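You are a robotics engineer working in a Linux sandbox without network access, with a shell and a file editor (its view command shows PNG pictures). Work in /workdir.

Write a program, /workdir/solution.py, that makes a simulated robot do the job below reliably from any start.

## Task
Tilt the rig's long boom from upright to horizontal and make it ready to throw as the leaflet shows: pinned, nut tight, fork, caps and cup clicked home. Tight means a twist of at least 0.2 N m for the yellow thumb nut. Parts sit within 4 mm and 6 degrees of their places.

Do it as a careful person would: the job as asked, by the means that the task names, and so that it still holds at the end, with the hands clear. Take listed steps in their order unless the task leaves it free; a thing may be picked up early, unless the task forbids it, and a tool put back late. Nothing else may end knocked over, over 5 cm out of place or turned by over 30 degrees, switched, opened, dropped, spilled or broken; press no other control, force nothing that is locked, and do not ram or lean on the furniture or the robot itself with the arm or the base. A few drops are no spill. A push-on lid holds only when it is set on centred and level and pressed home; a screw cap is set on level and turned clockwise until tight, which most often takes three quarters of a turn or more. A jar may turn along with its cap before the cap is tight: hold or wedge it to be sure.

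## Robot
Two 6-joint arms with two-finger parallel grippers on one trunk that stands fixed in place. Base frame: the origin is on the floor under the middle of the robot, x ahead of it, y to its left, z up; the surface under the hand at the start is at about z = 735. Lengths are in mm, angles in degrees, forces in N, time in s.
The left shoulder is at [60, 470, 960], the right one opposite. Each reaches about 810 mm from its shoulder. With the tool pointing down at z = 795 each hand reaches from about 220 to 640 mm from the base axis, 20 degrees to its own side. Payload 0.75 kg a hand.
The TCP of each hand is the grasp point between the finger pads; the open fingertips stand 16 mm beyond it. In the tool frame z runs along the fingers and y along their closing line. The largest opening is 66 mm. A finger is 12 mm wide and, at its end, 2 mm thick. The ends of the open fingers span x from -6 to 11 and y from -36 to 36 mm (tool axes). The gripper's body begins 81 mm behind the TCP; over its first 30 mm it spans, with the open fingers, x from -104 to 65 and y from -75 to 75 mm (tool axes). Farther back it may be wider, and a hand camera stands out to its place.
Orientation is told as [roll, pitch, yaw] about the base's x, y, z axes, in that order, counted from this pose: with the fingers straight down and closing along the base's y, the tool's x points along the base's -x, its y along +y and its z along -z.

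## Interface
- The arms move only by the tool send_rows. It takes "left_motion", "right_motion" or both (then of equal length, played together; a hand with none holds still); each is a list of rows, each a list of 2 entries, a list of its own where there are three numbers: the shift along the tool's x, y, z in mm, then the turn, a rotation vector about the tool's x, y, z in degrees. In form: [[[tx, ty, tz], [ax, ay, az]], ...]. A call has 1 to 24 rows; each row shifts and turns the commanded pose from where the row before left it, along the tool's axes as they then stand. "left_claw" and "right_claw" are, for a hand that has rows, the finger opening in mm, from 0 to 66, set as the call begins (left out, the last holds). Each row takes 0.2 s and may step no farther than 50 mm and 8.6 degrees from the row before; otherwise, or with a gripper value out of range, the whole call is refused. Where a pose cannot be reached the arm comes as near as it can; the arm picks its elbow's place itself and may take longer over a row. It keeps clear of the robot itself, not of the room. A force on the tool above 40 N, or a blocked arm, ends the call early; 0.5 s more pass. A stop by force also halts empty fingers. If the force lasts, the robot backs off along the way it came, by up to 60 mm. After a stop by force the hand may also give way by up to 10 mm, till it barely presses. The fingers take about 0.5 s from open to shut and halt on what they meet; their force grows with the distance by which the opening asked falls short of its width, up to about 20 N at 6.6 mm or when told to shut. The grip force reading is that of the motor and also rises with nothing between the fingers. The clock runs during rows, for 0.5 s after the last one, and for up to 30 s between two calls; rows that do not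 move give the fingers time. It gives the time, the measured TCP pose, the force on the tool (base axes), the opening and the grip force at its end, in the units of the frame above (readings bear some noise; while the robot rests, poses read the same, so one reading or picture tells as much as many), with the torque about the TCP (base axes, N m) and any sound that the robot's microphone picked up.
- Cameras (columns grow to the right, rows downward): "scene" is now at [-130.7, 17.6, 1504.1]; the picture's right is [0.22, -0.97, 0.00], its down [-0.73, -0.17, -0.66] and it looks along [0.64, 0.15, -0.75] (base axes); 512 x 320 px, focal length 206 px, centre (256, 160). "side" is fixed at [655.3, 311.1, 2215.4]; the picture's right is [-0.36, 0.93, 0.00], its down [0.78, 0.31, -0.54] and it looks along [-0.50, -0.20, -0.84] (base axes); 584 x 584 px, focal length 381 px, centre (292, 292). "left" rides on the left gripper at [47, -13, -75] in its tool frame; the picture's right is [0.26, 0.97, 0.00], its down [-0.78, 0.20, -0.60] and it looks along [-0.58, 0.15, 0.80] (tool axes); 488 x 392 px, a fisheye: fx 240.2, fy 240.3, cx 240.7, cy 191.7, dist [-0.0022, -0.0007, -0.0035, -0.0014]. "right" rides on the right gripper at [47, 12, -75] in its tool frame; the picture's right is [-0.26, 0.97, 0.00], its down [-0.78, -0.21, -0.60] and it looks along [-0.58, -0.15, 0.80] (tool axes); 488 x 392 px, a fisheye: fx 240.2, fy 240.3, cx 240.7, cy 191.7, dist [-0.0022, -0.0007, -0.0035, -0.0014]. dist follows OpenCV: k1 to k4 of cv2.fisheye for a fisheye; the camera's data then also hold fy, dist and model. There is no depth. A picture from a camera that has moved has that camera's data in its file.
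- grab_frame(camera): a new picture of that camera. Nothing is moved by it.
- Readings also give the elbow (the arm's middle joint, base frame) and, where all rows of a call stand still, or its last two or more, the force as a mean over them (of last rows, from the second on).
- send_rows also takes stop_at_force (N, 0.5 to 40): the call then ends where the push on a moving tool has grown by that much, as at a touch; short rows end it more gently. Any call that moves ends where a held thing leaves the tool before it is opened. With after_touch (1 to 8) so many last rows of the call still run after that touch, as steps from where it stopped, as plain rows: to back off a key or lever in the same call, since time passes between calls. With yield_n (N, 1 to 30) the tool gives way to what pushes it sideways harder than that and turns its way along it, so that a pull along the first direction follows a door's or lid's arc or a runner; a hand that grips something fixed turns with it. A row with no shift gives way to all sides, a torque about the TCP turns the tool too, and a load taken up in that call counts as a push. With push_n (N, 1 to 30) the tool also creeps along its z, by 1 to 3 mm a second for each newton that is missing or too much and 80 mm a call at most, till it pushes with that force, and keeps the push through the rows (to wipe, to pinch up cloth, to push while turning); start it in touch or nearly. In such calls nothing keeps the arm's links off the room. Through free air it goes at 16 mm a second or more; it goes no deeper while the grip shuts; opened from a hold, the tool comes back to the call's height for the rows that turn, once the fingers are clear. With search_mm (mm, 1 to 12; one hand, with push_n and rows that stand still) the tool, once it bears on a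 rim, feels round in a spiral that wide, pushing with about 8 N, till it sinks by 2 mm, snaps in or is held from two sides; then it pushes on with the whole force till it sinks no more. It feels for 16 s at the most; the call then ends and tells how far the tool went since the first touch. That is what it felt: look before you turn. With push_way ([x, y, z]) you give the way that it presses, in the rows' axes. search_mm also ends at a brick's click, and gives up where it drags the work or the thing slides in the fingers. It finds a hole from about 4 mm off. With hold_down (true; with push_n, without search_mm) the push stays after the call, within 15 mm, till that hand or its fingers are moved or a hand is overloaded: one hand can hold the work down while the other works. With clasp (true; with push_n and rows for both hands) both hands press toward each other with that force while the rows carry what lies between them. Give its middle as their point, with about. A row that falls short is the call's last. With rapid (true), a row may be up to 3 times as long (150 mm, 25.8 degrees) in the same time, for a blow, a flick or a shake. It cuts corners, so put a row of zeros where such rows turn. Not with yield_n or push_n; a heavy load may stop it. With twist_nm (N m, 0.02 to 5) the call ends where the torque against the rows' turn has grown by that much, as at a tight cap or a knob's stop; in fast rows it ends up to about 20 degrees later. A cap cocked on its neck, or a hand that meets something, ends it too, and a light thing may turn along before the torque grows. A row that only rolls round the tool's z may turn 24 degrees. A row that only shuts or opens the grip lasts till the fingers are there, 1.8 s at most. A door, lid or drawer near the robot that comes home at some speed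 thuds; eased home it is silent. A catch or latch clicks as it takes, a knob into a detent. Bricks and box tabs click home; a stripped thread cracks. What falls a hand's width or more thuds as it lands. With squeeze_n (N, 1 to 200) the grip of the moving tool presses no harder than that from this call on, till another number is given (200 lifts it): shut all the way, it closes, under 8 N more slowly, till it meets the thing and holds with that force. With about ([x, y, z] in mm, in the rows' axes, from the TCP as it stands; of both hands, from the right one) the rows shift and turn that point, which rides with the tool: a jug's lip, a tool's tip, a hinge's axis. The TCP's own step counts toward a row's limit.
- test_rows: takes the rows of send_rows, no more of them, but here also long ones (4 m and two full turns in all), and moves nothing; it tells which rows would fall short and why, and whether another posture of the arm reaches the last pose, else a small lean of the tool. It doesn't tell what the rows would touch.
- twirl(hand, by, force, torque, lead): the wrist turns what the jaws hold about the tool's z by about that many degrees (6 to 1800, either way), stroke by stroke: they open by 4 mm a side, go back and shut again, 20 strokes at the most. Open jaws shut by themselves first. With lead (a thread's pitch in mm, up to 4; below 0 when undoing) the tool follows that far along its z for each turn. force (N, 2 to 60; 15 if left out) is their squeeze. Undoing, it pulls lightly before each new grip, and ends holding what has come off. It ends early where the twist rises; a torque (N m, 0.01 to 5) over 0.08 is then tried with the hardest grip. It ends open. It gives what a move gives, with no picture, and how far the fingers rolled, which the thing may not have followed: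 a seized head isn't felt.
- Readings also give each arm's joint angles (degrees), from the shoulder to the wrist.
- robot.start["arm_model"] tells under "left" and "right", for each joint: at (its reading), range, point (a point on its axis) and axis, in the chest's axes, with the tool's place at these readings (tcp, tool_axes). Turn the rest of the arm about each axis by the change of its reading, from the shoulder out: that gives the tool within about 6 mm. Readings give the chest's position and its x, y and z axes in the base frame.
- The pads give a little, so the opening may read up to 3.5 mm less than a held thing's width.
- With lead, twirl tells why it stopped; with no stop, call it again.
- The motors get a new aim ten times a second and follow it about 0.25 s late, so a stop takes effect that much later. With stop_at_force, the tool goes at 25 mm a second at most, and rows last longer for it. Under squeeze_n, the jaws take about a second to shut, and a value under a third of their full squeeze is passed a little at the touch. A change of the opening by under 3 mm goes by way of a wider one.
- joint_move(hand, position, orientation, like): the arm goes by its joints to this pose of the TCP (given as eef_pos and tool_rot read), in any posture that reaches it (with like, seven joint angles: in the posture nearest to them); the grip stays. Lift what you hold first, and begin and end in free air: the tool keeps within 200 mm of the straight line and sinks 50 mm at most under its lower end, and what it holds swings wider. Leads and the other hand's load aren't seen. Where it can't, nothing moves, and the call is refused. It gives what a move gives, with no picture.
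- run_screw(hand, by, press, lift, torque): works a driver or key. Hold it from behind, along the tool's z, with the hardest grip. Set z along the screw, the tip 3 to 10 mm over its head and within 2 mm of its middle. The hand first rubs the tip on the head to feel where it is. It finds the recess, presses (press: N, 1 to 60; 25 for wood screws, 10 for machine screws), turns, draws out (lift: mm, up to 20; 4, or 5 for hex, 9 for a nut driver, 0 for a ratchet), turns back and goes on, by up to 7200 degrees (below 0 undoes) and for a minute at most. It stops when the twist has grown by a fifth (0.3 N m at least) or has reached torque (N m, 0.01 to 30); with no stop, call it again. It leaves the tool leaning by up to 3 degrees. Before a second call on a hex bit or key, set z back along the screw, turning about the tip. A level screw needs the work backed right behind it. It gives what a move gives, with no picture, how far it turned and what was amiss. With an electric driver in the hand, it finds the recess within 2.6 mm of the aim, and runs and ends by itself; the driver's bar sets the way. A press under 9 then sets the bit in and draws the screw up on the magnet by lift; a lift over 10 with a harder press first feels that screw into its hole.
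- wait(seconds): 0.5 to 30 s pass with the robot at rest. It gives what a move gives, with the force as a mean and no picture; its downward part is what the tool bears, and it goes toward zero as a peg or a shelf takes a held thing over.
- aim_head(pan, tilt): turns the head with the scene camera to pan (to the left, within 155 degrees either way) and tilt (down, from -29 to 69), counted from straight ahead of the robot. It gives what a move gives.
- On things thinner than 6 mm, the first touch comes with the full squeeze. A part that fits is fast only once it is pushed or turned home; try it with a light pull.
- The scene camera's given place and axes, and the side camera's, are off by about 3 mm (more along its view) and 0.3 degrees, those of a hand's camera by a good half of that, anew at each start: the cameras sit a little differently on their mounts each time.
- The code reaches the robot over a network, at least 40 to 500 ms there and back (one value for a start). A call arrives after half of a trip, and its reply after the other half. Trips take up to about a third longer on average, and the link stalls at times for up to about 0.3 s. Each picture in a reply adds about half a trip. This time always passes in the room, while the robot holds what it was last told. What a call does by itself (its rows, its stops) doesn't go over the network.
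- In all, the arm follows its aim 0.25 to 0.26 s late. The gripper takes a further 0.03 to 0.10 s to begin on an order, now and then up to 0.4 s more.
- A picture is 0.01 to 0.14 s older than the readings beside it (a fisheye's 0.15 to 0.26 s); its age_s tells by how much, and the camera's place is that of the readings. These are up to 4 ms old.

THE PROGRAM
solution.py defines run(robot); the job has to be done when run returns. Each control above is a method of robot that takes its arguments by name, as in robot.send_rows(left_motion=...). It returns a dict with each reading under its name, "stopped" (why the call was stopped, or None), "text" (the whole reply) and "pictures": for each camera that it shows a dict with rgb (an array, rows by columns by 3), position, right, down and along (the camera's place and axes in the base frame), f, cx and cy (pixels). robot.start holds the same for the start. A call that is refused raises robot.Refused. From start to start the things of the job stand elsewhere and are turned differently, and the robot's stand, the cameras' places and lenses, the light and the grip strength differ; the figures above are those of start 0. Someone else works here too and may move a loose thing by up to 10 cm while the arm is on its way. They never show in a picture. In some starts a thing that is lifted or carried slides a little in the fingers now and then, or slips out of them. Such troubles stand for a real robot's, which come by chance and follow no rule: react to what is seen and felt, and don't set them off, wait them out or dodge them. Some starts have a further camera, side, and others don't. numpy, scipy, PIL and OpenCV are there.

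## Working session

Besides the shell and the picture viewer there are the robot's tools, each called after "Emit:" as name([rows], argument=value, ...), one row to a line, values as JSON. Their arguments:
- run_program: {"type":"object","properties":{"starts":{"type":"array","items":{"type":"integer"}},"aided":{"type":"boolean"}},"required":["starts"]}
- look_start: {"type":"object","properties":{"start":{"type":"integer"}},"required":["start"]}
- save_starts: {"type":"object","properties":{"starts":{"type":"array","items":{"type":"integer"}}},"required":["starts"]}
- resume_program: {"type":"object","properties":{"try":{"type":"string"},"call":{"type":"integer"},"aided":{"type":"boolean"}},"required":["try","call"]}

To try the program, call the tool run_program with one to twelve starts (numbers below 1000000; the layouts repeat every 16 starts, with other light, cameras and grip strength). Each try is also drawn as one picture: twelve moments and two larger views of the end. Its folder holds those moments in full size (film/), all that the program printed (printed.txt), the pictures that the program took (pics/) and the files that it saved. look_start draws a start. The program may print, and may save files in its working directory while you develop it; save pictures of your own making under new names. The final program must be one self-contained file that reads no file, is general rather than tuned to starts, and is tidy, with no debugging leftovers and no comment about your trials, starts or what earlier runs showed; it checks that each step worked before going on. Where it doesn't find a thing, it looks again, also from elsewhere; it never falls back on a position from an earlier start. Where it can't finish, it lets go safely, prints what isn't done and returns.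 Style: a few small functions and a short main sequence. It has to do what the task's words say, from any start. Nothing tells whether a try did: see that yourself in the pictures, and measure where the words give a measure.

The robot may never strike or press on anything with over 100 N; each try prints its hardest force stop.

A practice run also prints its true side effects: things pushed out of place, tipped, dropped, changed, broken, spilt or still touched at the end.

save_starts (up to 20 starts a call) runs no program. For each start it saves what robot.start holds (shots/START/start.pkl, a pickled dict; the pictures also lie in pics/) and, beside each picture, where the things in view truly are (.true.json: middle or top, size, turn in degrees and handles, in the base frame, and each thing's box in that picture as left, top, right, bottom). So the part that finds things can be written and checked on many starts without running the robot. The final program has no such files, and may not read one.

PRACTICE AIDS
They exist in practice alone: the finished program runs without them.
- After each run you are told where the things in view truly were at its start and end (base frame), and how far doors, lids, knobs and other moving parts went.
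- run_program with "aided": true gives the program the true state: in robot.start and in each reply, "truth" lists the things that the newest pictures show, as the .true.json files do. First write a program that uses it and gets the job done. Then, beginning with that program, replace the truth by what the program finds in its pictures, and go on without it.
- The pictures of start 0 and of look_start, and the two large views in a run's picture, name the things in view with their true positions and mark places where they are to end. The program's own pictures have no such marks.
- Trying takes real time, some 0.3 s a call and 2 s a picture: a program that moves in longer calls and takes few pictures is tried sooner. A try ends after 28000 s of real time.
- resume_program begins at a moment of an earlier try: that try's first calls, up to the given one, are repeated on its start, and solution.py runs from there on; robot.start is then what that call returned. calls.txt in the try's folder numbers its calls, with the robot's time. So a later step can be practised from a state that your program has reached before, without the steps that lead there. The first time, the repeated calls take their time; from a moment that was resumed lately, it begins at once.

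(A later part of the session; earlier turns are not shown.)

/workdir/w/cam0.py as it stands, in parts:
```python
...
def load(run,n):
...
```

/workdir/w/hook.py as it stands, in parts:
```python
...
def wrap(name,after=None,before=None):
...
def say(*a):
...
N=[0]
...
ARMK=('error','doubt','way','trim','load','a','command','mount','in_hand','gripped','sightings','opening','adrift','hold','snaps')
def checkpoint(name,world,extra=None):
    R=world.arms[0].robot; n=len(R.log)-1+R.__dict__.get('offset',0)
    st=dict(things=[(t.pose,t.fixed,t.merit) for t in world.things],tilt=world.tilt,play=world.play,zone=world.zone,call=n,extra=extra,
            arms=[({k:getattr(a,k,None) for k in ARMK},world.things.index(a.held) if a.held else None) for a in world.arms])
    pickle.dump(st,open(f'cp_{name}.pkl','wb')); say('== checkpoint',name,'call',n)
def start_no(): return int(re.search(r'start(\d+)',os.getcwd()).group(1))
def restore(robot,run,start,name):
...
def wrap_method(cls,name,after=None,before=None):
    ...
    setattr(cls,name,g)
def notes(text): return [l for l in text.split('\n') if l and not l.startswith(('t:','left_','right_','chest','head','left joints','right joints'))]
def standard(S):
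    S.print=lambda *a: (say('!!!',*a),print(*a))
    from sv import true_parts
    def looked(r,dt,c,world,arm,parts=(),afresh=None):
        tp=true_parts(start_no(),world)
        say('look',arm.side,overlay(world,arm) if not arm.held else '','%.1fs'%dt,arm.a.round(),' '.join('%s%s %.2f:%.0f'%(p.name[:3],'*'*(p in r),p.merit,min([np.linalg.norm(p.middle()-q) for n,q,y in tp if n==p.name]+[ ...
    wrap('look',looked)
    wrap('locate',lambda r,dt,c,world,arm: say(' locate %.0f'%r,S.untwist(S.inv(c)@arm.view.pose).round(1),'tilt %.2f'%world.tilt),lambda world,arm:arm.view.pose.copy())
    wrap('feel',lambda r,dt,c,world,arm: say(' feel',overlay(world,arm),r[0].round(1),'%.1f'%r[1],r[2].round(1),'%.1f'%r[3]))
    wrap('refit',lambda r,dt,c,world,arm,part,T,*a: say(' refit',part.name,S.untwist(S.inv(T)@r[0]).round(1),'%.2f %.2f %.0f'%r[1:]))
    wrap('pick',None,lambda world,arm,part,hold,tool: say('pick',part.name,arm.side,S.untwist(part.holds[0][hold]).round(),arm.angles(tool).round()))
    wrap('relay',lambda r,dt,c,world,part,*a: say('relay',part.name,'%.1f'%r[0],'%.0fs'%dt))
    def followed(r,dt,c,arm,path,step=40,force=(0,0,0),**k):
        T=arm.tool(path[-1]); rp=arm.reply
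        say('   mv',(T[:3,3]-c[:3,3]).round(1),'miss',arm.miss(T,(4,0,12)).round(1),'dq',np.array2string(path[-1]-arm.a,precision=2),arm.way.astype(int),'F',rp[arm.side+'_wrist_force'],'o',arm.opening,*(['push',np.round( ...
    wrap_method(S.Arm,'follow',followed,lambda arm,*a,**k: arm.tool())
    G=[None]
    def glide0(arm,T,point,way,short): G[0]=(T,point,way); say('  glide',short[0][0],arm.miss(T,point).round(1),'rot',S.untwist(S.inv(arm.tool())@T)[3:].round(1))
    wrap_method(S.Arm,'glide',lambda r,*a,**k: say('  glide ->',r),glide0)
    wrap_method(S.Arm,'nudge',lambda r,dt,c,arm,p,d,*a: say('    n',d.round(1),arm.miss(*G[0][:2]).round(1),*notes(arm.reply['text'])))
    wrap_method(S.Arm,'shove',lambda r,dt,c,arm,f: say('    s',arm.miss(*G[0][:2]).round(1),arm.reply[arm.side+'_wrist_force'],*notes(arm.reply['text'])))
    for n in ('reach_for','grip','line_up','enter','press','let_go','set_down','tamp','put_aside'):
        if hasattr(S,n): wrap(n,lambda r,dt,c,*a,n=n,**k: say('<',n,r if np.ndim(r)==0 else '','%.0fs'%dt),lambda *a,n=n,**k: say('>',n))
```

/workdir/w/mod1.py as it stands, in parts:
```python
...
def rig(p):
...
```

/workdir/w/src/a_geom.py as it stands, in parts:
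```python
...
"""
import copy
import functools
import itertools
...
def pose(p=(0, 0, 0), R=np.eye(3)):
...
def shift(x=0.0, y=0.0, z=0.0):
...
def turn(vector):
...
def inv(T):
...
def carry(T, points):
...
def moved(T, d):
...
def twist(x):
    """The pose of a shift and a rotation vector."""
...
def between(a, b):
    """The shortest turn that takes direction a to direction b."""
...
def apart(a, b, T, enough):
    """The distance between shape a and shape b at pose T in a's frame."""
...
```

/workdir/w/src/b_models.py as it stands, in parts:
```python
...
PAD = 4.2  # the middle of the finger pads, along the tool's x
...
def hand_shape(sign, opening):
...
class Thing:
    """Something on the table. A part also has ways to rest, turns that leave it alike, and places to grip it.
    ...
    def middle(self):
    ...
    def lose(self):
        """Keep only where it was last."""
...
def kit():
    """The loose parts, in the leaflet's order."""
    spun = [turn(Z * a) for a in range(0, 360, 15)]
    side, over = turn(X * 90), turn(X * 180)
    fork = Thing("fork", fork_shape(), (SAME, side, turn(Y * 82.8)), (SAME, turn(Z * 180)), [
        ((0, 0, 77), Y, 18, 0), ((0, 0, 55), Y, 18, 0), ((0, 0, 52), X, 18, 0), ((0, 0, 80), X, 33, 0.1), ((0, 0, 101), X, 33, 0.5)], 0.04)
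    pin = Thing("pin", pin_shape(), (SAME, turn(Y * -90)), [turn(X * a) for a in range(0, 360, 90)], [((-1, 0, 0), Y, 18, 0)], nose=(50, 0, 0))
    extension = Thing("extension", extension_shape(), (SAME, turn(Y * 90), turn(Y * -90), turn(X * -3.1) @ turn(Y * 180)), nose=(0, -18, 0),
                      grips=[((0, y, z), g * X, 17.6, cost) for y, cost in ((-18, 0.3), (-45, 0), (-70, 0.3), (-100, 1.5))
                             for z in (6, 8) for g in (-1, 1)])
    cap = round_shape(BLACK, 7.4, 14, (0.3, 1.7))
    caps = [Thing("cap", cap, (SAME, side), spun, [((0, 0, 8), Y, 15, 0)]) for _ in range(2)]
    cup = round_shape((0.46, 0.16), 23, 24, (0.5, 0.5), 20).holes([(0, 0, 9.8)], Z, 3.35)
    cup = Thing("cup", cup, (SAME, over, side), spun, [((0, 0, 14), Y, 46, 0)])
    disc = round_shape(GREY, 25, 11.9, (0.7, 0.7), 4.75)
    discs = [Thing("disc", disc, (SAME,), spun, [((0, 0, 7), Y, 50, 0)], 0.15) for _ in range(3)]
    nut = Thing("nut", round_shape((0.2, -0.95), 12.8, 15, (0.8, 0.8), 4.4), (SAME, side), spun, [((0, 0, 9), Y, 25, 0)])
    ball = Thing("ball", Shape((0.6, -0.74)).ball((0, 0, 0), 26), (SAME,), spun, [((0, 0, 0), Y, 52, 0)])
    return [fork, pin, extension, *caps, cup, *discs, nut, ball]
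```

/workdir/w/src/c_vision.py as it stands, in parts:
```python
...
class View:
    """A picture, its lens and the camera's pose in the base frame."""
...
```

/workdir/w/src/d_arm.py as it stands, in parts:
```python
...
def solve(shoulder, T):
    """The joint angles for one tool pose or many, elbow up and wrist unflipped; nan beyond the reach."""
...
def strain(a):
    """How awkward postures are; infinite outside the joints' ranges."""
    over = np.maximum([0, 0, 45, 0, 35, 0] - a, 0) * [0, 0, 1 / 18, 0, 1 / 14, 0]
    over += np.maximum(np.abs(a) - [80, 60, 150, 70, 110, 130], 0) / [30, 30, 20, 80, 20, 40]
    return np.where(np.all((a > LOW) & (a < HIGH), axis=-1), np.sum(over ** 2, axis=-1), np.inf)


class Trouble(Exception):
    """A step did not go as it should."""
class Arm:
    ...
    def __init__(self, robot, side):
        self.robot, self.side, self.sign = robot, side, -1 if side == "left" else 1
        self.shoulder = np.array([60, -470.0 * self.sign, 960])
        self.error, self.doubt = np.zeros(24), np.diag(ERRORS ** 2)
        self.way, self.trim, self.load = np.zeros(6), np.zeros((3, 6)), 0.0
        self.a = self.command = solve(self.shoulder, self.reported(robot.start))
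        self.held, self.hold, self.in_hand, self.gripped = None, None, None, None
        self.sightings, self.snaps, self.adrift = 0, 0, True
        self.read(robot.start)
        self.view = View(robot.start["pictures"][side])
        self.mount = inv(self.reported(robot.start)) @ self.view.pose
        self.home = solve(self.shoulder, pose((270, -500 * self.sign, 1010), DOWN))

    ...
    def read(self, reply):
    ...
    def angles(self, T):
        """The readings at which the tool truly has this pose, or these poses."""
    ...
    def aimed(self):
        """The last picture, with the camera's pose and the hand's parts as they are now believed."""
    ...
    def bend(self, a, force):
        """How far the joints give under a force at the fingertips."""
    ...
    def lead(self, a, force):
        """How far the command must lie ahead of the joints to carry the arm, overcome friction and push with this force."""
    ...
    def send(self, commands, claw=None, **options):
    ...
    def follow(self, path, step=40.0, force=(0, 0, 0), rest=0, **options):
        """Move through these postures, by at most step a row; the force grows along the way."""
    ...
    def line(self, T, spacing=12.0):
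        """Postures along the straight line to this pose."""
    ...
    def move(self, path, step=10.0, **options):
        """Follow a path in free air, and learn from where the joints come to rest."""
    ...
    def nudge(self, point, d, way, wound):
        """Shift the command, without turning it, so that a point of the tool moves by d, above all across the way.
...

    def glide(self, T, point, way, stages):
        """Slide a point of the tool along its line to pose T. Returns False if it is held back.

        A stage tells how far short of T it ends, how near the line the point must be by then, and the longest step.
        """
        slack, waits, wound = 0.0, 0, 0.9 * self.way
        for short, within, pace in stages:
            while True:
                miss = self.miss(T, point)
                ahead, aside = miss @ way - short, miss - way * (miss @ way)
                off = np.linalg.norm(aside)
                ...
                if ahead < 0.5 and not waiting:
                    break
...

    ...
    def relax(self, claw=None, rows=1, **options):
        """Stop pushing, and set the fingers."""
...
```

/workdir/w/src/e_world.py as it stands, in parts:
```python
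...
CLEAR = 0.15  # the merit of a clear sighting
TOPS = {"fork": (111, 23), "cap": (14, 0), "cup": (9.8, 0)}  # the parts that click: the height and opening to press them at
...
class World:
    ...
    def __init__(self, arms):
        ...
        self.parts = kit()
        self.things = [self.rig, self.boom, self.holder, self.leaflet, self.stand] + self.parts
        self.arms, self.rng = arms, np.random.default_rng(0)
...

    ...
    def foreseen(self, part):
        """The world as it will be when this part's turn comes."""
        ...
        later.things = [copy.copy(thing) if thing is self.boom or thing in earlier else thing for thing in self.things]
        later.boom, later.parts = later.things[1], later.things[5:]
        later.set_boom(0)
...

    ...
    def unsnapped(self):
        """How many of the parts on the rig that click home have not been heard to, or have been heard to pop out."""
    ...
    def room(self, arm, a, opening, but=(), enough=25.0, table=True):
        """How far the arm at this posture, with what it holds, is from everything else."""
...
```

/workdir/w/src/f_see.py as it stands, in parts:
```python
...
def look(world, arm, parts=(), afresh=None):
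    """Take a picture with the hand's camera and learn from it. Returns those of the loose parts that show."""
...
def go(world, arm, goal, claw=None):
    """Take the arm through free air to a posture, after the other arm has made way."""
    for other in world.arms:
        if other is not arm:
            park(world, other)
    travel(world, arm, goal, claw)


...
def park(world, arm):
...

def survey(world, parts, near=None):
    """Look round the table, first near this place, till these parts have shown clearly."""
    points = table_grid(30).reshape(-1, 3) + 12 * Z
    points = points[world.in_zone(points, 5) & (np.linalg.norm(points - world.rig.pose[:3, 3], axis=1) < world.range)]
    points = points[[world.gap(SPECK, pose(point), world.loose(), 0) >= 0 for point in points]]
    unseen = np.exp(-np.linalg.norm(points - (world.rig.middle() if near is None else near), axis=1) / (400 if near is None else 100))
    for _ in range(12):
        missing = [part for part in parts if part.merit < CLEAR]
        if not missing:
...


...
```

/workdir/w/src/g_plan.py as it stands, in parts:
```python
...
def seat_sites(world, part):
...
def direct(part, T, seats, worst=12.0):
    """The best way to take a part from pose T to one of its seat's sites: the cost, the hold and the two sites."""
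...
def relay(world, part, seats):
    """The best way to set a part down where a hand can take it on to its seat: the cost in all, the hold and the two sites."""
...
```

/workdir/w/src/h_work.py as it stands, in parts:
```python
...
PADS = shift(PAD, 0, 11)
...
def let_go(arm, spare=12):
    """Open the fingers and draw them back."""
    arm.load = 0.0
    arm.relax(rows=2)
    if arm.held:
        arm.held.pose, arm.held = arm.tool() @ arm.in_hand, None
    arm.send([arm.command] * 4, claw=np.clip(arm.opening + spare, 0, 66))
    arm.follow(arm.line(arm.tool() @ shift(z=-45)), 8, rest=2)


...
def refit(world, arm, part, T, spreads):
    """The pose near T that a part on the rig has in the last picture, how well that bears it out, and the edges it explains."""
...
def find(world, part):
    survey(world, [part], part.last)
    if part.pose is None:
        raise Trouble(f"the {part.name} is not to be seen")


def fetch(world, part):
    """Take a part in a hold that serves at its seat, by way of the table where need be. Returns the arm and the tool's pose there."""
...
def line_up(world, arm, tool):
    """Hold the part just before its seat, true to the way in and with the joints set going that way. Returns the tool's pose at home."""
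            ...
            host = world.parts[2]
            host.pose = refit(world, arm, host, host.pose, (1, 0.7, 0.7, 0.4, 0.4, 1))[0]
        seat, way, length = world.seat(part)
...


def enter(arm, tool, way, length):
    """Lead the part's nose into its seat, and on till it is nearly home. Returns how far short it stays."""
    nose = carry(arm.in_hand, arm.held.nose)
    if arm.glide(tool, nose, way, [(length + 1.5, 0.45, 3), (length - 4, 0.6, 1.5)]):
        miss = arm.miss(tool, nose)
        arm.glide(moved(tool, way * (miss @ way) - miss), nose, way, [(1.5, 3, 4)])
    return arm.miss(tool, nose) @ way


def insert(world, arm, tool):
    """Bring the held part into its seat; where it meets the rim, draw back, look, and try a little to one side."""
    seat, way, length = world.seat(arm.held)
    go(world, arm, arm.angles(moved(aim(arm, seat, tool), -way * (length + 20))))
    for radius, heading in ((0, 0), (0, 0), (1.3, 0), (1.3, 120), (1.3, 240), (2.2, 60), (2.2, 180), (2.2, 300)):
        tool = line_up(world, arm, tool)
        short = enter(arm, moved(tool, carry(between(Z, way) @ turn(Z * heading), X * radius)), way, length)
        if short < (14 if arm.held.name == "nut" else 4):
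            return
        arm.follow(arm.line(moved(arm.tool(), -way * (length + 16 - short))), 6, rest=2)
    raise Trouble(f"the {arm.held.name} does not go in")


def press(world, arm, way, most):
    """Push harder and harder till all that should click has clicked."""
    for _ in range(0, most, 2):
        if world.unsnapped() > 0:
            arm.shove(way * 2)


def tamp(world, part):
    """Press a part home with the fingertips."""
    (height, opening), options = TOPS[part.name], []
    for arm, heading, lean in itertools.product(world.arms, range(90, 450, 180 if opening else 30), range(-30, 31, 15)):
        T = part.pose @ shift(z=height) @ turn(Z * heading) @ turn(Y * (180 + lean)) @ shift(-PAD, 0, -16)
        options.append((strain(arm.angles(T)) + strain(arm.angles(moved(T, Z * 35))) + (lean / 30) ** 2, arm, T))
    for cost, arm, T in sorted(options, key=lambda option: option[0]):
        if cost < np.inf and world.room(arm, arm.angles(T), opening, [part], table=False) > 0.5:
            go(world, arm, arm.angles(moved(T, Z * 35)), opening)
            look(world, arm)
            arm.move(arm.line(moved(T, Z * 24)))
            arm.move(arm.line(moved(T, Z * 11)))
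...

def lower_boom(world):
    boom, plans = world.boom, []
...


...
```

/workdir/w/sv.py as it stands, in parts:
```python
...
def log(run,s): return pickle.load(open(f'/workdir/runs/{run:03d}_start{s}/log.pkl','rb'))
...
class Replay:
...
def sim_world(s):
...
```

View /tmp/m.png

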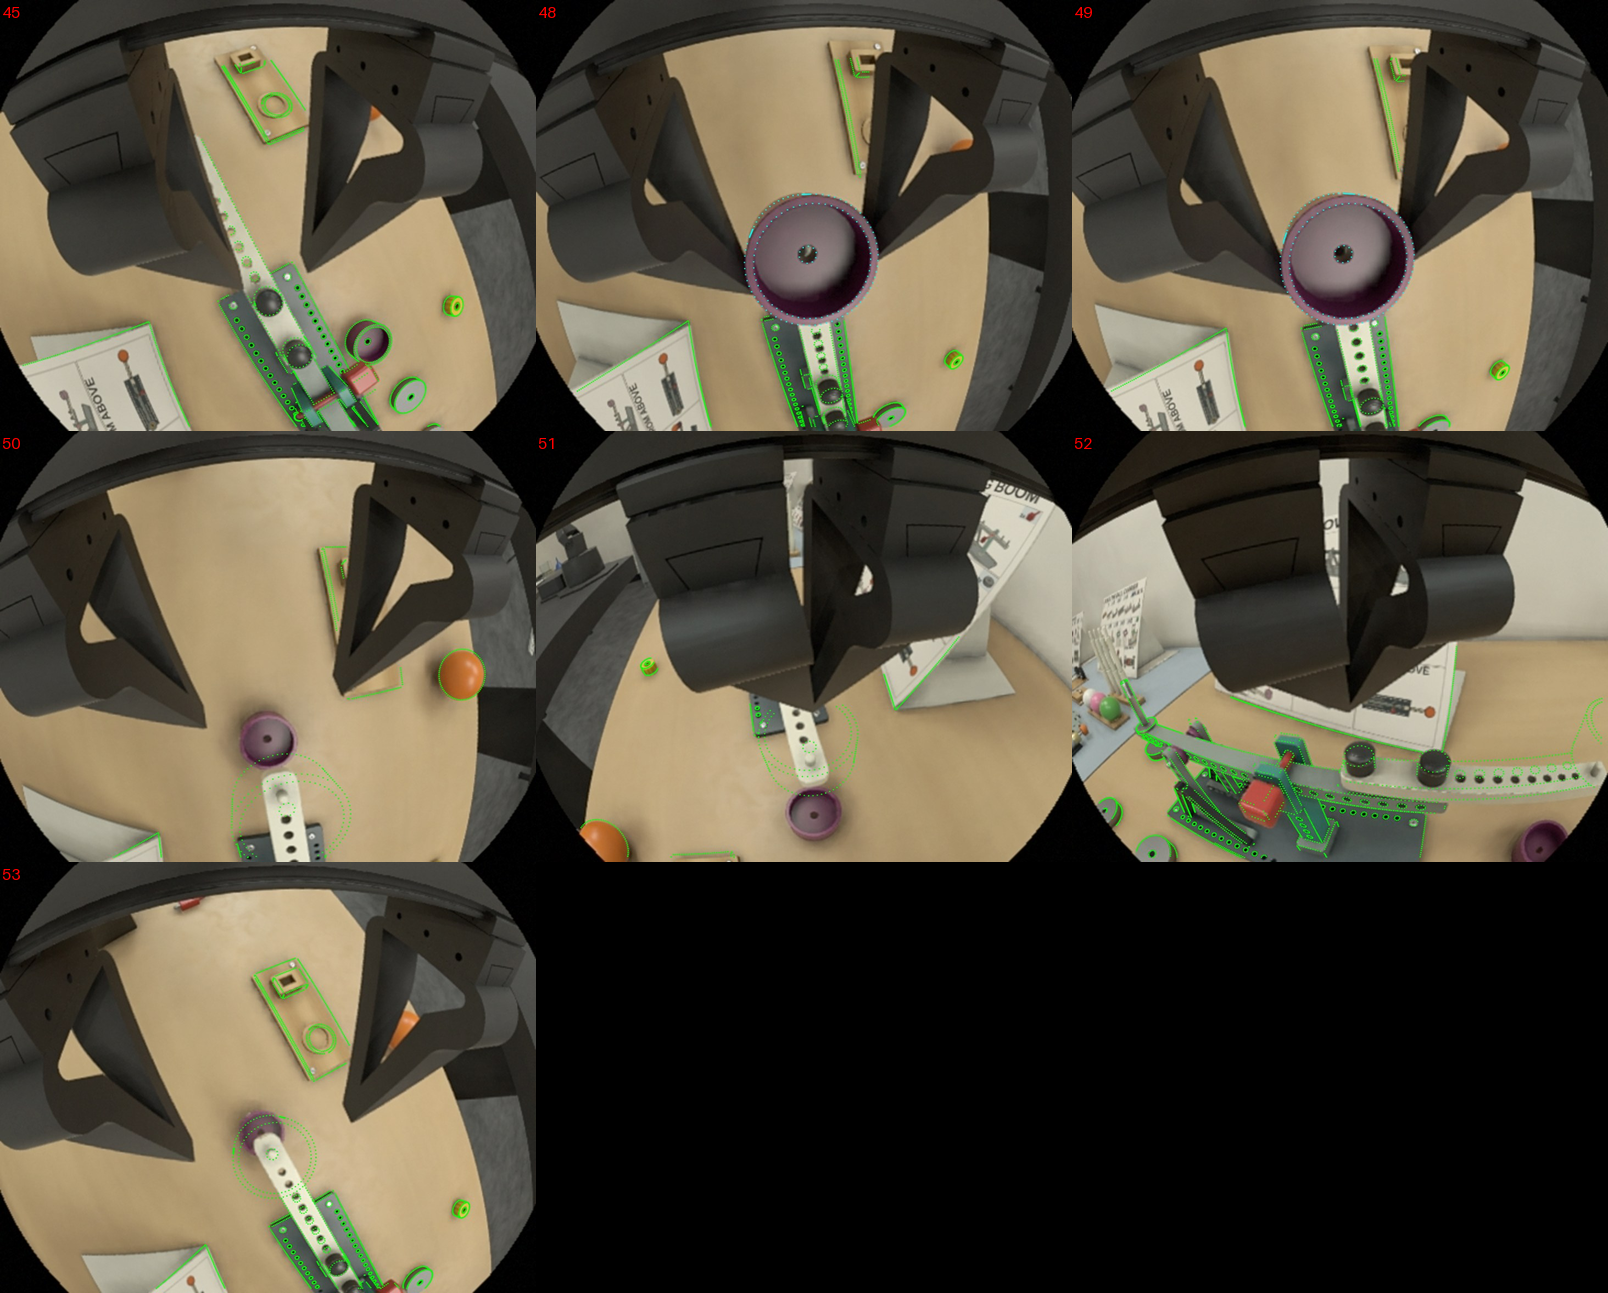

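```bash
cd /workdir; sed -n '/##### cup/,$p' runs/017_start2/trace.txt | sed -n '/> enter/,/< enter/p' | head -30 | sed 's/  */ /g'; cd w; cat > /tmp/b.py <<'E'
from jd import *
np.set_printoptions(precision=2,suppress=True,linewidth=170)
L=log(17,2); arm=Arm(Replay(L),'right'); C=None
D=[]
for i,(n,k,r) in enumerate(L[1:],1):
    if n=='joint_move' and k['hand']=='right': C=pose(k['position'],Rotation.from_euler('xyz',k['orientation'],degrees=True).as_matrix()@DOWN)
    if n=='send_rows' and 'right_motion' in k:
        for row in k['right_motion']: C=C@twist(np.r_[row[0],row[1]])
        arm.read(r); c=solve(arm.shoulder,C); D.append((i,c,arm.a,np.array(r['right_eef_pos']),np.array(r['right_wrist_force']),len(k['right_motion'])))
pickle.dump(D,open('/tmp/D.pkl','wb'))
for (i0,c0,a0,*_),(i,c,a,p,F,n) in zip(D,D[1:]):
    if 393<=i<=412 or 192<=i<=232: print(i,n,'lead',(c-a),'dq',(a-a0)[1:3],'z %.1f'%p[2],F.round())
E
python - < /tmp/b.py
```

```text
> enter
 glide 9.4 [ -0.9 0.8 -17.6] rot [-0. 1.2 0.6]
 n [-0.7 0.4 -3. ] [ 0.3 0.3 -13. ]
 n [ 0.2 0. -2.2] [ 0.1 0.1 -12.2]
 n [ 0.1 -0.1 -1.7] [ 0.7 0.2 -8.9]
 n [ 0.6 0. -0.3] [ 0.5 0.1 -9. ]
 n [ 0.4 -0.1 -0.3] [ 0.3 -0.3 -8.3]
 n [ 0.3 -0.4 -0.3] [ 0.1 -0.3 -8.2]
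 n [ 0.1 -0.4 -0.3] [-0.1 -0.2 -7.2]
 n [-0. -0.2 -1.5] [-0.2 -0.3 -7.1]
 n [-0.2 -0.4 -1.5] [-0.5 -0.6 -6.9]
 n [ 0. 0. -1.5] [-0.9 -0.6 -7. ]
 n [ 0. 0. -1.5] [-2. -1. -6.8]
 n [ 0. 0. -1.5] [-2. -0.9 -1.4] heard: pop, pop
 glide -> True
 glide 1.5 [ 0. 0. -1.3] rot [-0.7 1.2 0.1]
 glide -> True
< enter 1.3429365447577182 25s
192 2 lead [ 0.08 -0.63 -0.12  0.39 -0.09 -0.01] dq [-0.03  0.36] z 886.4 [3. 2. 1.]
193 5 lead [ 0.08 -3.   -1.36  0.15  0.42  0.21] dq [-0.51 -1.31] z 898.4 [-1. -0. -6.]
196 4 lead [ 0.13 -3.12 -0.19  0.21 -0.33 -0.31] dq [-1.86  2.03] z 906.5 [20. 10.  0.]
197 5 lead [ 0.11 -0.14 -0.78  0.14  0.15  0.06] dq [0.12 2.57] z 892.6 [2. 2. 3.]
202 2 lead [-0.07  0.43 -2.77  0.03  0.99  0.43] dq [ 0.96 -1.06] z 888.0 [-18.  -9.  -2.]
203 2 lead [ 0.21 -0.22 -1.43  0.08  0.08  0.23] dq [0.31 0.08] z 884.3 [-15.  -9.  -0.]
204 2 lead [-0.1   0.03 -1.87  0.04  0.6   0.34] dq [ 1.21 -3.23] z 889.1 [-18. -10.  -1.]
205 2 lead [-0.    0.09 -1.74  0.1   0.3   0.22] dq [0.21 0.06] z 886.5 [-11.  -6.   0.]
206 2 lead [-0.08 -0.78 -1.56 -0.03  0.64  0.52] dq [ 0.16 -0.36] z 886.7 [-1. -0. -1.]
207 2 lead [-0.11 -1.5  -0.66  0.06  0.4   0.28] dq [-0.1   0.36] z 885.7 [12.  6.  0.]
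208 2 lead [-0.11 -1.77 -0.08  0.13 -0.    0.11] dq [ 0.16 -0.31] z 885.5 [9. 6. 0.]
209 2 lead [ 0.07 -2.28 -0.14  0.1   0.1  -0.25] dq [-0.23  2.14] z 876.3 [16. 10.  0.]
210 2 lead [ 0.09 -2.05  0.03  0.17 -0.27 -0.28] dq [ 0.05 -0.07] z 876.1 [10.  4.  0.]
211 2 lead [ 0.04 -1.89 -0.33  0.28  0.14 -0.18] dq [-0.08  1.14] z 870.9 [14.  8.  0.]
212 2 lead [-0.04 -1.66 -0.52  0.38  0.27 -0.21] dq [-0.07  0.59] z 868.5 [12.  6.  0.]
213 2 lead [-0.13 -1.52 -0.47  0.36  0.18 -0.19] dq [-0.02  0.12] z 868.2 [9. 6. 1.]
214 2 lead [-0.15 -1.47 -0.21  0.44 -0.03 -0.3 ] dq [ 0.05 -0.06] z 868.0 [9. 5. 2.]
215 2 lead [-0.14 -1.36 -0.12  0.39 -0.17 -0.19] dq [-0.02  0.11] z 867.8 [8. 4. 3.]
216 2 lead [-0.11 -1.19 -0.25  0.39 -0.22 -0.19] dq [0.01 0.03] z 867.5 [5. 3. 3.]
217 9 lead [ 0.08 -2.88 -1.78 -0.07  0.51  0.37] dq [-1.13 -3.27] z 896.2 [-2. -1. -4.]
221 4 lead [-0.18 -3.26 -0.11  0.26 -0.3  -0.17] dq [-1.77  1.95] z 905.0 [ 9.  5. -3.]
222 5 lead [-0.14 -0.4  -0.34  0.18 -0.01  0.25] dq [0.35 2.26] z 889.6 [4. 2. 3.]
225 2 lead [-0.22 -0.62 -0.7   0.35  0.2   0.03] dq [0.02 1.03] z 883.4 [7. 4. 1.]
226 2 lead [-0.21 -0.55 -0.74  0.45  0.13 -0.02] dq [0.03 0.24] z 881.7 [1. 1. 2.]
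227 2 lead [-0.21 -0.49 -0.63  0.44  0.1  -0.09] dq [ 0.06 -0.04] z 881.4 [3. 2. 2.]
228 2 lead [-0.13 -0.09 -1.67  0.2   0.61  0.45] dq [ 0.18 -0.25] z 881.1 [-17.  -9.  -0.]
229 2 lead [-0.15 -0.04 -1.44  0.25  0.39  0.29] dq [ 0.09 -0.17] z 881.1 [-13.  -8.   1.]
230 2 lead [-0.13  0.03 -1.25  0.31  0.2   0.07] dq [ 0.06 -0.1 ] z 881.0 [-13.  -6.   1.]
231 2 lead [-0.1   0.19 -1.53  0.05  0.3   0.25] dq [-0.01  0.2 ] z 880.5 [-12.  -7.   2.]
232 2 lead [-0.16 -0.23 -1.4   0.07  0.49  0.24] dq [ 0.59 -0.35] z 876.2 [-6. -4.  1.]
393 5 lead [ 0.15 -0.53  0.24  0.65 -0.3  -0.07] dq [0.91 0.54] z 889.8 [4. 0. 3.]
396 2 lead [ 0.14 -0.54 -0.39  0.49 -0.19  0.14] dq [0.42 0.22] z 884.7 [-7. -2.  1.]
397 2 lead [ 0.11 -0.37 -0.72  0.53 -0.09  0.13] dq [ 0.14 -0.14] z 883.9 [-7. -3.  2.]
398 2 lead [ 0.11 -0.46 -0.88  0.54 -0.12  0.07] dq [0.3  0.07] z 880.6 [-9. -3.  1.]
399 2 lead [ 0.05 -0.41 -0.86  0.57 -0.18  0.05] dq [ 0.08 -0.18] z 880.7 [-10.  -4.   1.]
400 2 lead [-0.03 -0.37 -1.04  0.51  0.05  0.11] dq [0.06 0.04] z 880.0 [-13.  -4.   1.]
401 2 lead [-0.13 -0.38 -0.95  0.54  0.11  0.04] dq [ 0.03 -0.03] z 879.9 [-11.  -3.   1.]
402 2 lead [-0.14 -0.5  -0.88  0.52  0.08  0.14] dq [ 0.16 -0.11] z 878.9 [-10.  -2.   1.]
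403 2 lead [-0.14 -0.28 -1.02  0.44  0.03  0.14] dq [ 0.06 -0.03] z 878.8 [-10.  -3.   2.]
404 2 lead [-0.15 -0.21 -0.89  0.42 -0.1   0.01] dq [ 0.09 -0.08] z 878.6 [-10.  -3.   3.]
405 2 lead [-0.11 -0.08 -1.01  0.31 -0.14  0.09] dq [ 0.07 -0.11] z 878.7 [-10.  -3.   3.]
406 2 lead [-0.12 -0.07 -0.87  0.26 -0.1   0.08] dq [ 0.17 -0.24] z 878.5 [-12.  -4.   3.]
407 2 lead [-0.02 -0.51 -0.8   0.21 -0.18  0.06] dq [ 0.64 -0.15] z 873.1 [-11.  -5.   1.]
408 3 lead [-0.02 -0.38 -0.47 -0.11 -0.11  0.13] dq [ 0.12 -0.17] z 870.3 [-4.  0.  3.]
409 3 lead [-0.02 -0.08 -0.44 -0.82  0.12  0.44] dq [-0.05  0.14] z 868.4 [-6. -0.  6.]
410 3 lead [-0.08  0.16 -0.35 -1.27  0.2   0.6 ] dq [0.   0.07] z 865.9 [4. 2. 7.]
411 3 lead [-0.06  0.31 -0.12 -0.87  0.15  0.18] dq [ 0.1  -0.07] z 861.6 [-3. -0.  8.]
412 3 lead [ 0.17 -0.17 -0.19 -0.08  0.1   0.16] dq [0.73 0.23] z 848.9 [-4. -3.  3.]
```

```bash
cd /workdir/w; df -h /workdir | tail -1; du -sh ../runs; cat > /tmp/b.py <<'E'
from sv import *
L=log(17,2); import collections
T=collections.Counter(); N=collections.Counter()
for n,k,r in L[1:]: T[n]+=r['wall']; N[n]+=1
print({n:(N[n],round(T[n])) for n in T})
print(np.array([r['wall'] for n,k,r in L if n=='wait']))
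for i in (318,319,320,321,322,323,356,357,358,359,360,361,362,363,364,58,59,60,61,62,63,64): r=L[i][2]; print(i,r.get('right_wrist_force'),end='; ')
E
python - < /tmp/b.py; sed -n '/> tamp/,$p' ../runs/017_start2/trace.txt | sed -n '45,85p' | grep -v '^    n\|^ locate'| sed 's/ dq \[[^]]*\] \[[^]]*\]//; s/  */ /g' | cut -c1-150
```

```text
/dev/vda        252G  2.0G   80G   3% /
494M	../runs
{'joint_move': (3, 3), 'send_rows': (388, 818), 'aim_head': (1, 1), 'grab_frame': (63, 107), 'wait': (92, 110)}
[1.5 1.5 1.  1.  1.4 1.  1.5 1.5 1.5 1.  1.  1.7 2.4 1.9 1.4 1.  1.4 1.1 1.  1.  1.8 1.2 1.1 1.2 1.6 1.4 1.2 1.5 1.1 1.8 1.3 1.3 1.6 1.3 1.2 1.2 1.4 1.5 1.2 1.4 1.5 1.4
 1.4 1.4 1.4 1.7 1.5 1.4 1.5 1.1 1.1 0.9 1.3 0.9 0.9 0.9 0.9 0.8 1.1 0.7 0.9 0.9 0.9 0.9 0.9 1.3 1.  0.9 0.7 1.1 1.  0.8 1.8 1.9 0.9 0.9 1.1 1.  1.  0.9 0.9 0.9 1.  1.1
 1.1 1.1 1.1 1.  1.  1.  1.  1. ]
318 [3.8, 3.3, 5.6]; 319 [-7.6, -5.5, 5.6]; 320 [-6.6, -5.1, 4.4]; 321 [-6.1, -4.3, 4.8]; 322 [-13.5, -9.6, 5.5]; 323 [-0.3, -1.6, 11.1]; 356 [-2.0, -0.5, 2.5]; 357 [-8.7, -4.9, 1.1]; 358 [4.2, 1.8, 4.8]; 359 [4.6, 2.5, 6.1]; 360 [3.6, 1.5, 8.3]; 361 [2.7, 0.0, 8.3]; 362 [1.8, -0.3, 9.6]; 363 [1.3, -0.1, 11.4]; 364 [0.3, -1.7, 14.8]; 58 [1.7, 2.0, 3.1]; 59 [-16.3, -8.2, 3.1]; 60 [-17.4, -10.2, 3.1]; 61 [-6.2, -2.0, 2.4]; 62 [-16.0, -8.6, 3.4]; 63 [-15.9, -6.4, 4.8]; 64 [5.9, 7.6, 6.8]; > press
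 s [-1.2 -1.3 -5.3] [7.2, 6.7, 14.8] heard: snap
 s [-0.9 -1.2 -5.2] [-1.9, -2.4, 10.8]
 s [-0.7 -0.8 -5.3] [-2.4, -2.4, 10.1]
 s [-0.5 -0.6 -5.2] [5.3, 3.9, 13.5]
 s [-0.4 -0.5 -5.1] [6.5, 4.6, 15.3]
 s [ 0.3 0.1 -4.9] [2.3, 2.8, 16.9]
 s [ 0.5 0.1 -4.7] [17.9, 16.3, 23.6]
 s [ 0.7 0.3 -4.7] [7.1, 6.0, 21.3]
 s [ 0.7 0.7 -4.6] [7.1, 5.6, 23.1]
 s [ 3.9 3. -2.5] [10.0, 7.4, 28.1]
 s [ 4.9 3.3 -2. ] [11.6, 9.6, 30.3]
!!! Beginning again: the right arm stopped: stopped in row 3 (right hand): the force on the tool passed its limit at 40 N (the readings are from after
pick cup right [ 6. 0. 16. -0. -150. -0.] [ 23. 39. 72. 31. 52. 117.]
> reach_for
 mv [ 1.2 -159.9 34.3] miss [ -2.1 -0.3 -15.5] F [1.7, 1.3, 3.6] o 66.2 stops so far: 1, the hardest at 40 N
look right 53 2.7s [ 20. 31. 75. 32. 56. 116.] 
 mv [ 2.5 13.3 -36. ] miss [-1.5 0.2 -1.9] F [-8.5, -4.7, 1.6] o 66.2 stops so far: 1, the hardest at 40 N
look right 54 2.6s [ 22. 36. 74. 30. 54. 117.] 
 mv [ 0.4 6.7 -14. ] miss [-2.6 -0.1 -1.4] F [-4.1, -2.4, 1.0] o 66.2 stops so far: 1, the hardest at 40 N
 glide 0 [-1.5 3.7 -8.4] rot [ 0.2 -0.1 0. ]
 glide -> True
< reach_for None 24s
> grip
> let_go
 mv [ -6.4 -21.3 39.2] miss [1.2 1.2 0.9] F [12.3, 5.2, -1.5] o 66.0 stops so far: 1, the hardest at 40 N
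< let_go None 5s
!!! Beginning again: the cup is not between the fingers.
pick cup right [ 6. 0. 16. -0. -150. -0.] [ 23. 39. 72. 31. 52. 117.]
> reach_for
 mv [-0. -1.1 6.2] miss [2. 0.6 0.9] F [-1.1, 0.3, -5.0] o 66.0 stops so far: 1, the hardest at 40 N
look right 55 2.5s [ 21. 33. 75. 30. 57. 117.] 
 mv [ 5.5 13.7 -24.2] miss [-0.2 -0.2 -1.4] F [-10.0, -4.3, 0.3] o 66.0 stops so far: 1, the hardest at 40 N
```

```bash
cd /workdir/w/src; python - <<'E'
s=open('d_arm.py').read()
s=s.replace("np.maximum([0, 0, 45, 0, 35, 0] - a, 0) * [0, 0, 1 / 18, 0, 1 / 14, 0]","np.maximum([0, 0, 56, 0, 35, 0] - a, 0) * [0, 0, 1 / 16, 0, 1 / 14, 0]")
a=s.index('    def glide(')
s=s[:a]+'''    def borne(self):
        """How hard the tool is pushed upward, friction in the joints included."""
        return self.reply[self.side + "_wrist_force"][2] + 9.81 * self.load

    def glide(self, T, point, way, stages, most=7.0):
        """Slide a point of the tool along its line to pose T. Returns False if it is held back with the most force allowed.

        A stage tells how far short of T it ends, how near the line the point must be by then, and the longest step.
        """
        slack, waits, wound = 0.0, 0, 0.9 * self.way
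        for short, within, pace in stages:
            while True:
                miss = self.miss(T, point)
                ahead, aside = miss @ way - short, miss - way * (miss @ way)
                off, free = np.linalg.norm(aside), slack < 6 and self.borne() < 4.5
                waiting = off > within + 0.3 * max(ahead, 0) and ahead > -1.5 and free and waits < 8
                if ahead < 0.5 and not waiting:
                    break
                if slack > (3 if self.borne() > most else 2 * most):
                    return False
                waits += waiting
                step = 0.3 if waiting else np.clip(0.6 * ahead, 1.5, pace)
                wound = self.nudge(point, way * step + aside * 0.8 * free * min(1, 3 / max(off, 0.1)), way, wound)
                gained = (miss - self.miss(T, point)) @ way
                slack = 0.0 if gained > max(0.6 * step, 0.3) else max(slack + step - max(gained, 0), 0)
        return True

    def bear(self, force):
        """Push with this force from where the tool is."""
        self.way = np.sign(self.bend(self.a, force))
        aim = self.a + self.lead(self.a, force)
        self.send([(self.command + aim) / 2, aim, aim])

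    def withdraw(self, d):
        self.follow(self.line(moved(self.tool(), d)), 8, rest=2)
'''
s=s.replace('''        self.sightings, self.snaps, self.adrift = 0, 0, True
''','''        self.sightings, self.snaps, self.adrift = 0, 0, True
        self.body = Thing("hand", hand_shape(self.sign, 0))
''')
open('d_arm.py','w').write(s)

s=open('e_world.py').read()
s=s.replace("self.things = [self.rig, self.boom, self.holder, self.leaflet, self.stand] + self.parts","self.things = self.parts + [self.boom, self.rig, self.holder, self.leaflet, self.stand] + [arm.body for arm in arms]")
s=s.replace("later.boom, later.parts = later.things[1], later.things[5:]","*later.parts, later.boom = later.things[:len(self.parts) + 1]")
open('e_world.py','w').write(s)

s=open('f_see.py').read()
s=s.replace("        if other is not arm:\n","        if other is not arm and other.body.pose is None:\n")
s=s.replace("def survey(world, parts, near=None):","def survey(world, parts, near=None, merit=CLEAR, looks=12):").replace("    for _ in range(12):\n        missing = [part for part in parts if part.merit < CLEAR]","    for _ in range(looks):\n        missing = [part for part in parts if part.merit < merit]")
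s=s.replace('''    """Look round the table, first near this place, till these parts have shown clearly."""
''','''    """Look round the table, first near this place, till these parts have shown clearly."""
    if all(part.merit >= merit for part in parts):
        return
''')
open('f_see.py','w').write(s)

s=open('b_models.py').read()
s=s.replace("((-18, 0.3), (-45, 0), (-70, 0.3), (-100, 1.5))","((-18, 0.8), (-45, 0), (-70, 0.3), (-100, 1.5))")
open('b_models.py','w').write(s)
s=open('a_geom.py').read()
s=s.replace("import copy\n","import contextlib\nimport copy\n")
open('a_geom.py','w').write(s)

s=open('h_work.py').read()
s=s.replace("    arm.relax(rows=2)\n","    arm.bear(0 * Z)\n").replace("    arm.follow(arm.line(arm.tool() @ shift(z=-45)), 8, rest=2)","    arm.withdraw(-45 * arm.tool()[:3, 2])")
s=s.replace('''    survey(world, [part], part.last)
''','''    survey(world, [part], part.last)
    if part.pose is not None:
        survey(world, [part], merit=0.45, looks=2)
''')
s=s.replace("host.pose, (1, 0.7, 0.7, 0.4, 0.4, 1))[0]","host.pose, (0.6, 0.5, 0.1, 0.1, 0.1, 0.5))[0]")
a=s.index('def enter'); b=s.index('def lower_boom')
s=s[:a]+'''def enter(arm, tool, way, length):
    """Lead the part's nose into its seat, and on till it is nearly home. Returns how far short it stays."""
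    nose = carry(arm.in_hand, arm.held.nose)
    if arm.glide(tool, nose, way, [(length + 1.5, 0.45, 3), (length - 3.5, 0.6, 1.5)]):
        miss = arm.miss(tool, nose)
        arm.glide(moved(tool, way * (miss @ way) - miss), nose, way, [(1.5, 3, 4)], 10 if arm.held.name == "extension" else 7)
    return arm.miss(tool, nose) @ way


def insert(world, arm, tool):
    """Bring the held part into its seat; where it meets the rim, draw back, look, and try a little to one side."""
    _, way, length = world.seat(arm.held)
    for radius, heading in ((0, 0), (0, 0), (1.3, 0), (1.3, 120), (1.3, 240), (2.2, 60), (2.2, 180), (2.2, 300)):
        tool = line_up(world, arm, tool)
        short = enter(arm, moved(tool, carry(between(Z, way) @ turn(Z * heading), X * radius)), way, length)
        if short < (14 if arm.held.name == "nut" else 4.5):
            return
        arm.withdraw(-way * (length + 16 - short))
    raise Trouble(f"the {arm.held.name} does not go in")


def press(world, arm, most):
    """Push down harder and harder till all that should click has clicked, or something yields."""
    start = arm.tool()
    for force in range(4, most + 1, 2):
        if world.unsnapped() > 0 and np.linalg.norm(arm.miss(start, PADS[:3, 3])) < 6:
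            arm.bear(-Z * force)


@contextlib.contextmanager
def touching(world, part, arms):
    """For a while, one of these arms has its fingertips on top of a part on the rig."""
    (height, opening), options = TOPS[part.name], []
    for arm, heading, lean in itertools.product(arms, range(90, 450, 180 if opening else 15), range(-50, 51, 10)):
        tip = np.array([PAD + 5 * np.sign(lean), 0, 16])
        T = part.pose @ shift(z=height) @ turn(Z * heading) @ turn(Y * (180 + lean)) @ pose(-tip)
        options.append((strain(arm.angles(T)) + strain(arm.angles(moved(T, Z * 35))) + (lean / 35) ** 2, arm, T, tip))
    for cost, arm, T, tip in sorted(options, key=lambda option: option[0]):
        if cost < np.inf and min(world.room(arm, arm.angles(moved(T, Z * up)), opening, [part], table=False) for up in (0, 35)) > 1:
            if all(other.body.pose is None or apart(arm.body.shape, other.body.shape, inv(T) @ other.body.pose, 50) > 45 for other in world.arms):
                break
    else:
        raise Trouble(f"the {part.name} on the rig is out of reach")
    go(world, arm, arm.angles(moved(T, Z * 35)), opening)
    look(world, arm)
    arm.move(arm.line(moved(T, Z * 24)))
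    arm.move(arm.line(moved(T, Z * 11)))
    try:
        arm.glide(T, tip, -Z, [(3, 1, 3), (-3, 3, 2)], 5)
        yield arm
    finally:
        arm.withdraw(Z * 35)


@contextlib.contextmanager
def staying(arm):
    """For a while, this arm stays where it is, and the other keeps clear of it."""
    arm.body.pose = arm.tool()
    try:
        yield
    finally:
        arm.body.pose = None


@contextlib.contextmanager
def steadied(world, arm):
    """For a while, the other arm bears on the inner cap, which a push at the extension's far end would prise off."""
    cap, helper = min(world.parts[3:5], key=lambda cap: np.linalg.norm(cap.middle() - world.rig.pose[:3, 3])), world.arms[arm.sign < 0]
    arm.body.pose = arm.tool()
    try:
        with touching(world, cap, [helper]):
            arm.body.pose = None
            for force in (8, 15, 20):
                helper.bear(-Z * force)
            with staying(helper):
                yield
    finally:
        with staying(arm):
            park(world, helper)


def click_home(world, latest):
    """See to it that every part on the rig that should click has clicked."""
    for part in [latest] + world.parts:
        if world.unsnapped() > 0 and part.fixed and part.name in ("fork", "cap"):
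            with touching(world, part, world.arms) as arm:
                press(world, arm, 20)


def check(world, arm, part):
    """Look whether a part sits at its seat."""
    look(world, arm)
    _, quality, shown, _ = refit(world, arm, part, part.pose, (0.7, 0.7, 1, 2, 1, 1))
    if quality < 0.4 and shown > 0.3:
        arm.snaps -= part.name in TOPS and world.unsnapped() <= 0
        part.lose()
        raise Trouble(f"the {part.name} is not on the rig")
    if part.name == "cap" and world.unsnapped() <= 0:
        extension = world.parts[2]
        extension.pose = refit(world, arm, extension, extension.pose, (0.7, 0.8, 0.1, 0.1, 0.1, 1.2))[0]


def mount(world, part):
    if not part.fixed:
        arm, tool = fetch(world, part)
        seat, way, length = world.seat(part)
        go(world, arm, arm.angles(moved(aim(arm, seat, tool), -way * (length + 20))))
        with steadied(world, arm) if part.name == "cup" else contextlib.nullcontext():
            insert(world, arm, tool)
            if part.name == "nut":
                return arm
            seat, part.fixed = world.seat(part)[0], True
            press(world, arm, 14 if part.name in TOPS else 0)
            let_go(arm)
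            part.pose = seat
        check(world, arm, part)
    click_home(world, part)


'''+s[b:]
open('h_work.py','w').write(s)
s=open('../hook.py').read()
s=s.replace("    wrap_method(S.Arm,'shove',lambda r,dt,c,arm,f: say('    s',arm.miss(*G[0][:2]).round(1),","    wrap_method(S.Arm,'bear',lambda r,dt,c,arm,f: say('    s[%d]'%-f[2],(arm.tool()[:3,3]-c).round(1),")
s=s.replace("arm.reply[arm.side+'_wrist_force'],*notes(arm.reply['text'])))\n","arm.reply[arm.side+'_wrist_force'],*notes(arm.reply['text'])),lambda arm,f:arm.tool()[:3,3])\n")
s=s.replace("arm.miss(*G[0][:2]).round(1),*notes","arm.miss(*G[0][:2]).round(1),'%.0f'%arm.borne(),*notes")
s=s.replace("def glide0(arm,T,point,way,short):","def glide0(arm,T,point,way,short,*a):")
s=s.replace("'head','left joints'","'head','stops so far','left joints'").replace(",'tamp'","")
s=s.replace("things=[(t.pose,t.fixed,t.merit) for t in world.things]","things=[(t.pose,t.fixed,t.merit) for t in world.things]")
s=s.replace("def checkpoint(name,world,extra=None):","def checkpoint(name,world,extra=None,quiet=False):")
s=s.replace("; say('== checkpoint',name,'call',n)","\n    if not quiet: say('== checkpoint',name,'call',n)")
s=s.replace("    wrap('look',looked)\n","    wrap('look',looked)\n    wrap('locate',lambda r,dt,c,world,arm: checkpoint('v%d'%(N[0]+1),world,(arm.side,len(arm.robot.log)-1),True))\n")
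s+='''
def revisit(run,start,n):
    "the world as it was just after locating picture n, and the arm"
    W,(side,i)=restore(None,run,start,f'v{n}'); arm=W.arms[side=='right']
    L=pickle.load(open(f'/workdir/runs/{run:03d}_start{start}/log.pkl','rb')); arm.view=_S.View(L[i][2]['pictures'][side])
    for a in W.arms: a.aimed()
    return W,arm
'''
open('../hook.py','w').write(s)
E
cd ..; sed -i 's/\[ns\] ?\\\[/[ns] ?\\[/' tr.sh; cat > /tmp/b.py <<'E'
from hook import *
import h_work as S
from sv import *
for s in range(16):
    W=sim_world(s); t=time.time(); out=[]
    for a in W.arms: a.aimed()
    for p in W.parts:
        if p.pose is None: out.append(p.name+'?'); continue
        L=W.foreseen(p) if p.name!='fork' else W; seats=seat_sites(L,p)
        c,h,st,g=direct(p,p.pose,seats); o='%s %.1f'%(p.name[:3],c)
        if h is not None and p.name in('extension','cap'): o+='@%d'%g.arm.angles(g.tool(h))[2]
        if c>2.5: o+='(%.1f)'%(relay(W,p,seats)[0])
        out.append(o)
    print(s,' '.join(out),'%.0fs'%(time.time()-t),flush=True)
E
timeout 570 python - < /tmp/b.py
```

```text
0 for 0.4 pin 1.7 ext 1.6@63 cap 2.9@50(1.8) cap 7.1@31(2.0) cup 0.9 dis inf(0.9) dis 0.7 dis 0.7 nut 7.7(1.5) bal 0.7 25s
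1 for 0.9 pin 0.8 ext 1.6@74 cap 1.4@65 cap 1.7@72 cup inf(0.9) dis 0.5 dis 0.7 dis 0.7 nut 1.5 bal 0.7 16s
2 for 3.1(0.9) pin 1.2 ext 2.3@56 cap 2.4@60 cap? cup 1.7 dis 0.5 dis 0.7 dis 0.7 nut 3.0(3.1) bal 0.9 11s
3 for 1.5 pin 0.7 ext 1.7@72 cap 2.7@81(1.5) cap inf(3.1) cup 1.2 dis 0.5 dis 0.7 dis 0.7 nut 1.9 bal 1.2 30s
4 for 0.9 pin 2.8(1.0) ext 1.6@80 cap 1.2@56 cap 1.9@77 cup 1.3 dis 0.5 dis 0.7 dis 0.7 nut 1.1 bal 0.7 22s
5 for inf(1.0) pin 1.3 ext 3.1@43(3.4) cap 2.7@41(3.0) cap 4.2@44(3.2) cup 1.1 dis 0.5 dis 0.7 dis 0.7 nut inf(1.2) bal 1.0 26s
6 for 2.9(0.4) pin inf(0.9) ext 1.5@74 cap 1.4@65 cap 7.1@31(2.2) cup 1.0 dis 0.5 dis 0.7 dis 0.7 nut 1.4 bal inf(0.7) 25s
7 for 1.0 pin 1.0 ext 3.4@74(1.8) cap 2.2@46 cap 1.8@62 cup 1.0 dis 0.5 dis 0.7 dis 0.7 nut 1.1 bal 0.9 13s
8 for 0.4 pin 1.5 ext 1.6@50 cap 1.2@56 cap inf(2.5) cup 0.9 dis 0.5 dis 0.7 dis 0.7 nut 1.1 bal 0.8 18s
9 for 1.3 pin 3.0(1.1) ext 1.7@48 cap 3.3@53(3.2) cap 2.0@51 cup 1.6 dis 0.5 dis 0.7 dis 0.7 nut 1.9 bal 0.7 13s
10 for inf(2.0) pin 1.4 ext inf(4.1) cap inf(inf) cap 5.6@51(5.1) cup 1.1 dis 0.5 dis 0.7 dis 0.7 nut 1.1 bal 1.1 13s
11 for inf(1.2) pin 0.7 ext inf(3.5) cap 1.2@66 cap 1.6@57 cup 1.8 dis 0.5 dis 0.7 dis 0.7 nut 6.8(1.4) bal 0.8 15s
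12 for 0.9 pin inf(2.8) ext 2.3@43 cap 3.0@50(1.8) cap 1.7@72 cup 1.1 dis 0.5 dis 0.7 dis 0.7 nut 1.4 bal 0.7 20s
13 for 0.4 pin 1.4 ext 3.1@99(3.8) cap 2.4@56 cap 1.7@86 cup 0.9 dis 0.5 dis 0.7 dis 0.7 nut 11.1(1.2) bal 1.4 29s
14 for 3.7(1.1) pin 3.0(3.1) ext 1.6@51 cap 1.2@53 cap? cup 1.2 dis inf(4.8) dis 0.7 dis 0.7 nut 1.1 bal inf(0.9) 28s
15 for 1.3 pin 3.5(2.2) ext 1.7@48 cap 1.2@53 cap 2.0@51 cup 1.2 dis 0.5 dis 0.8 dis 0.7 nut 1.1 bal 1.5 11s
```

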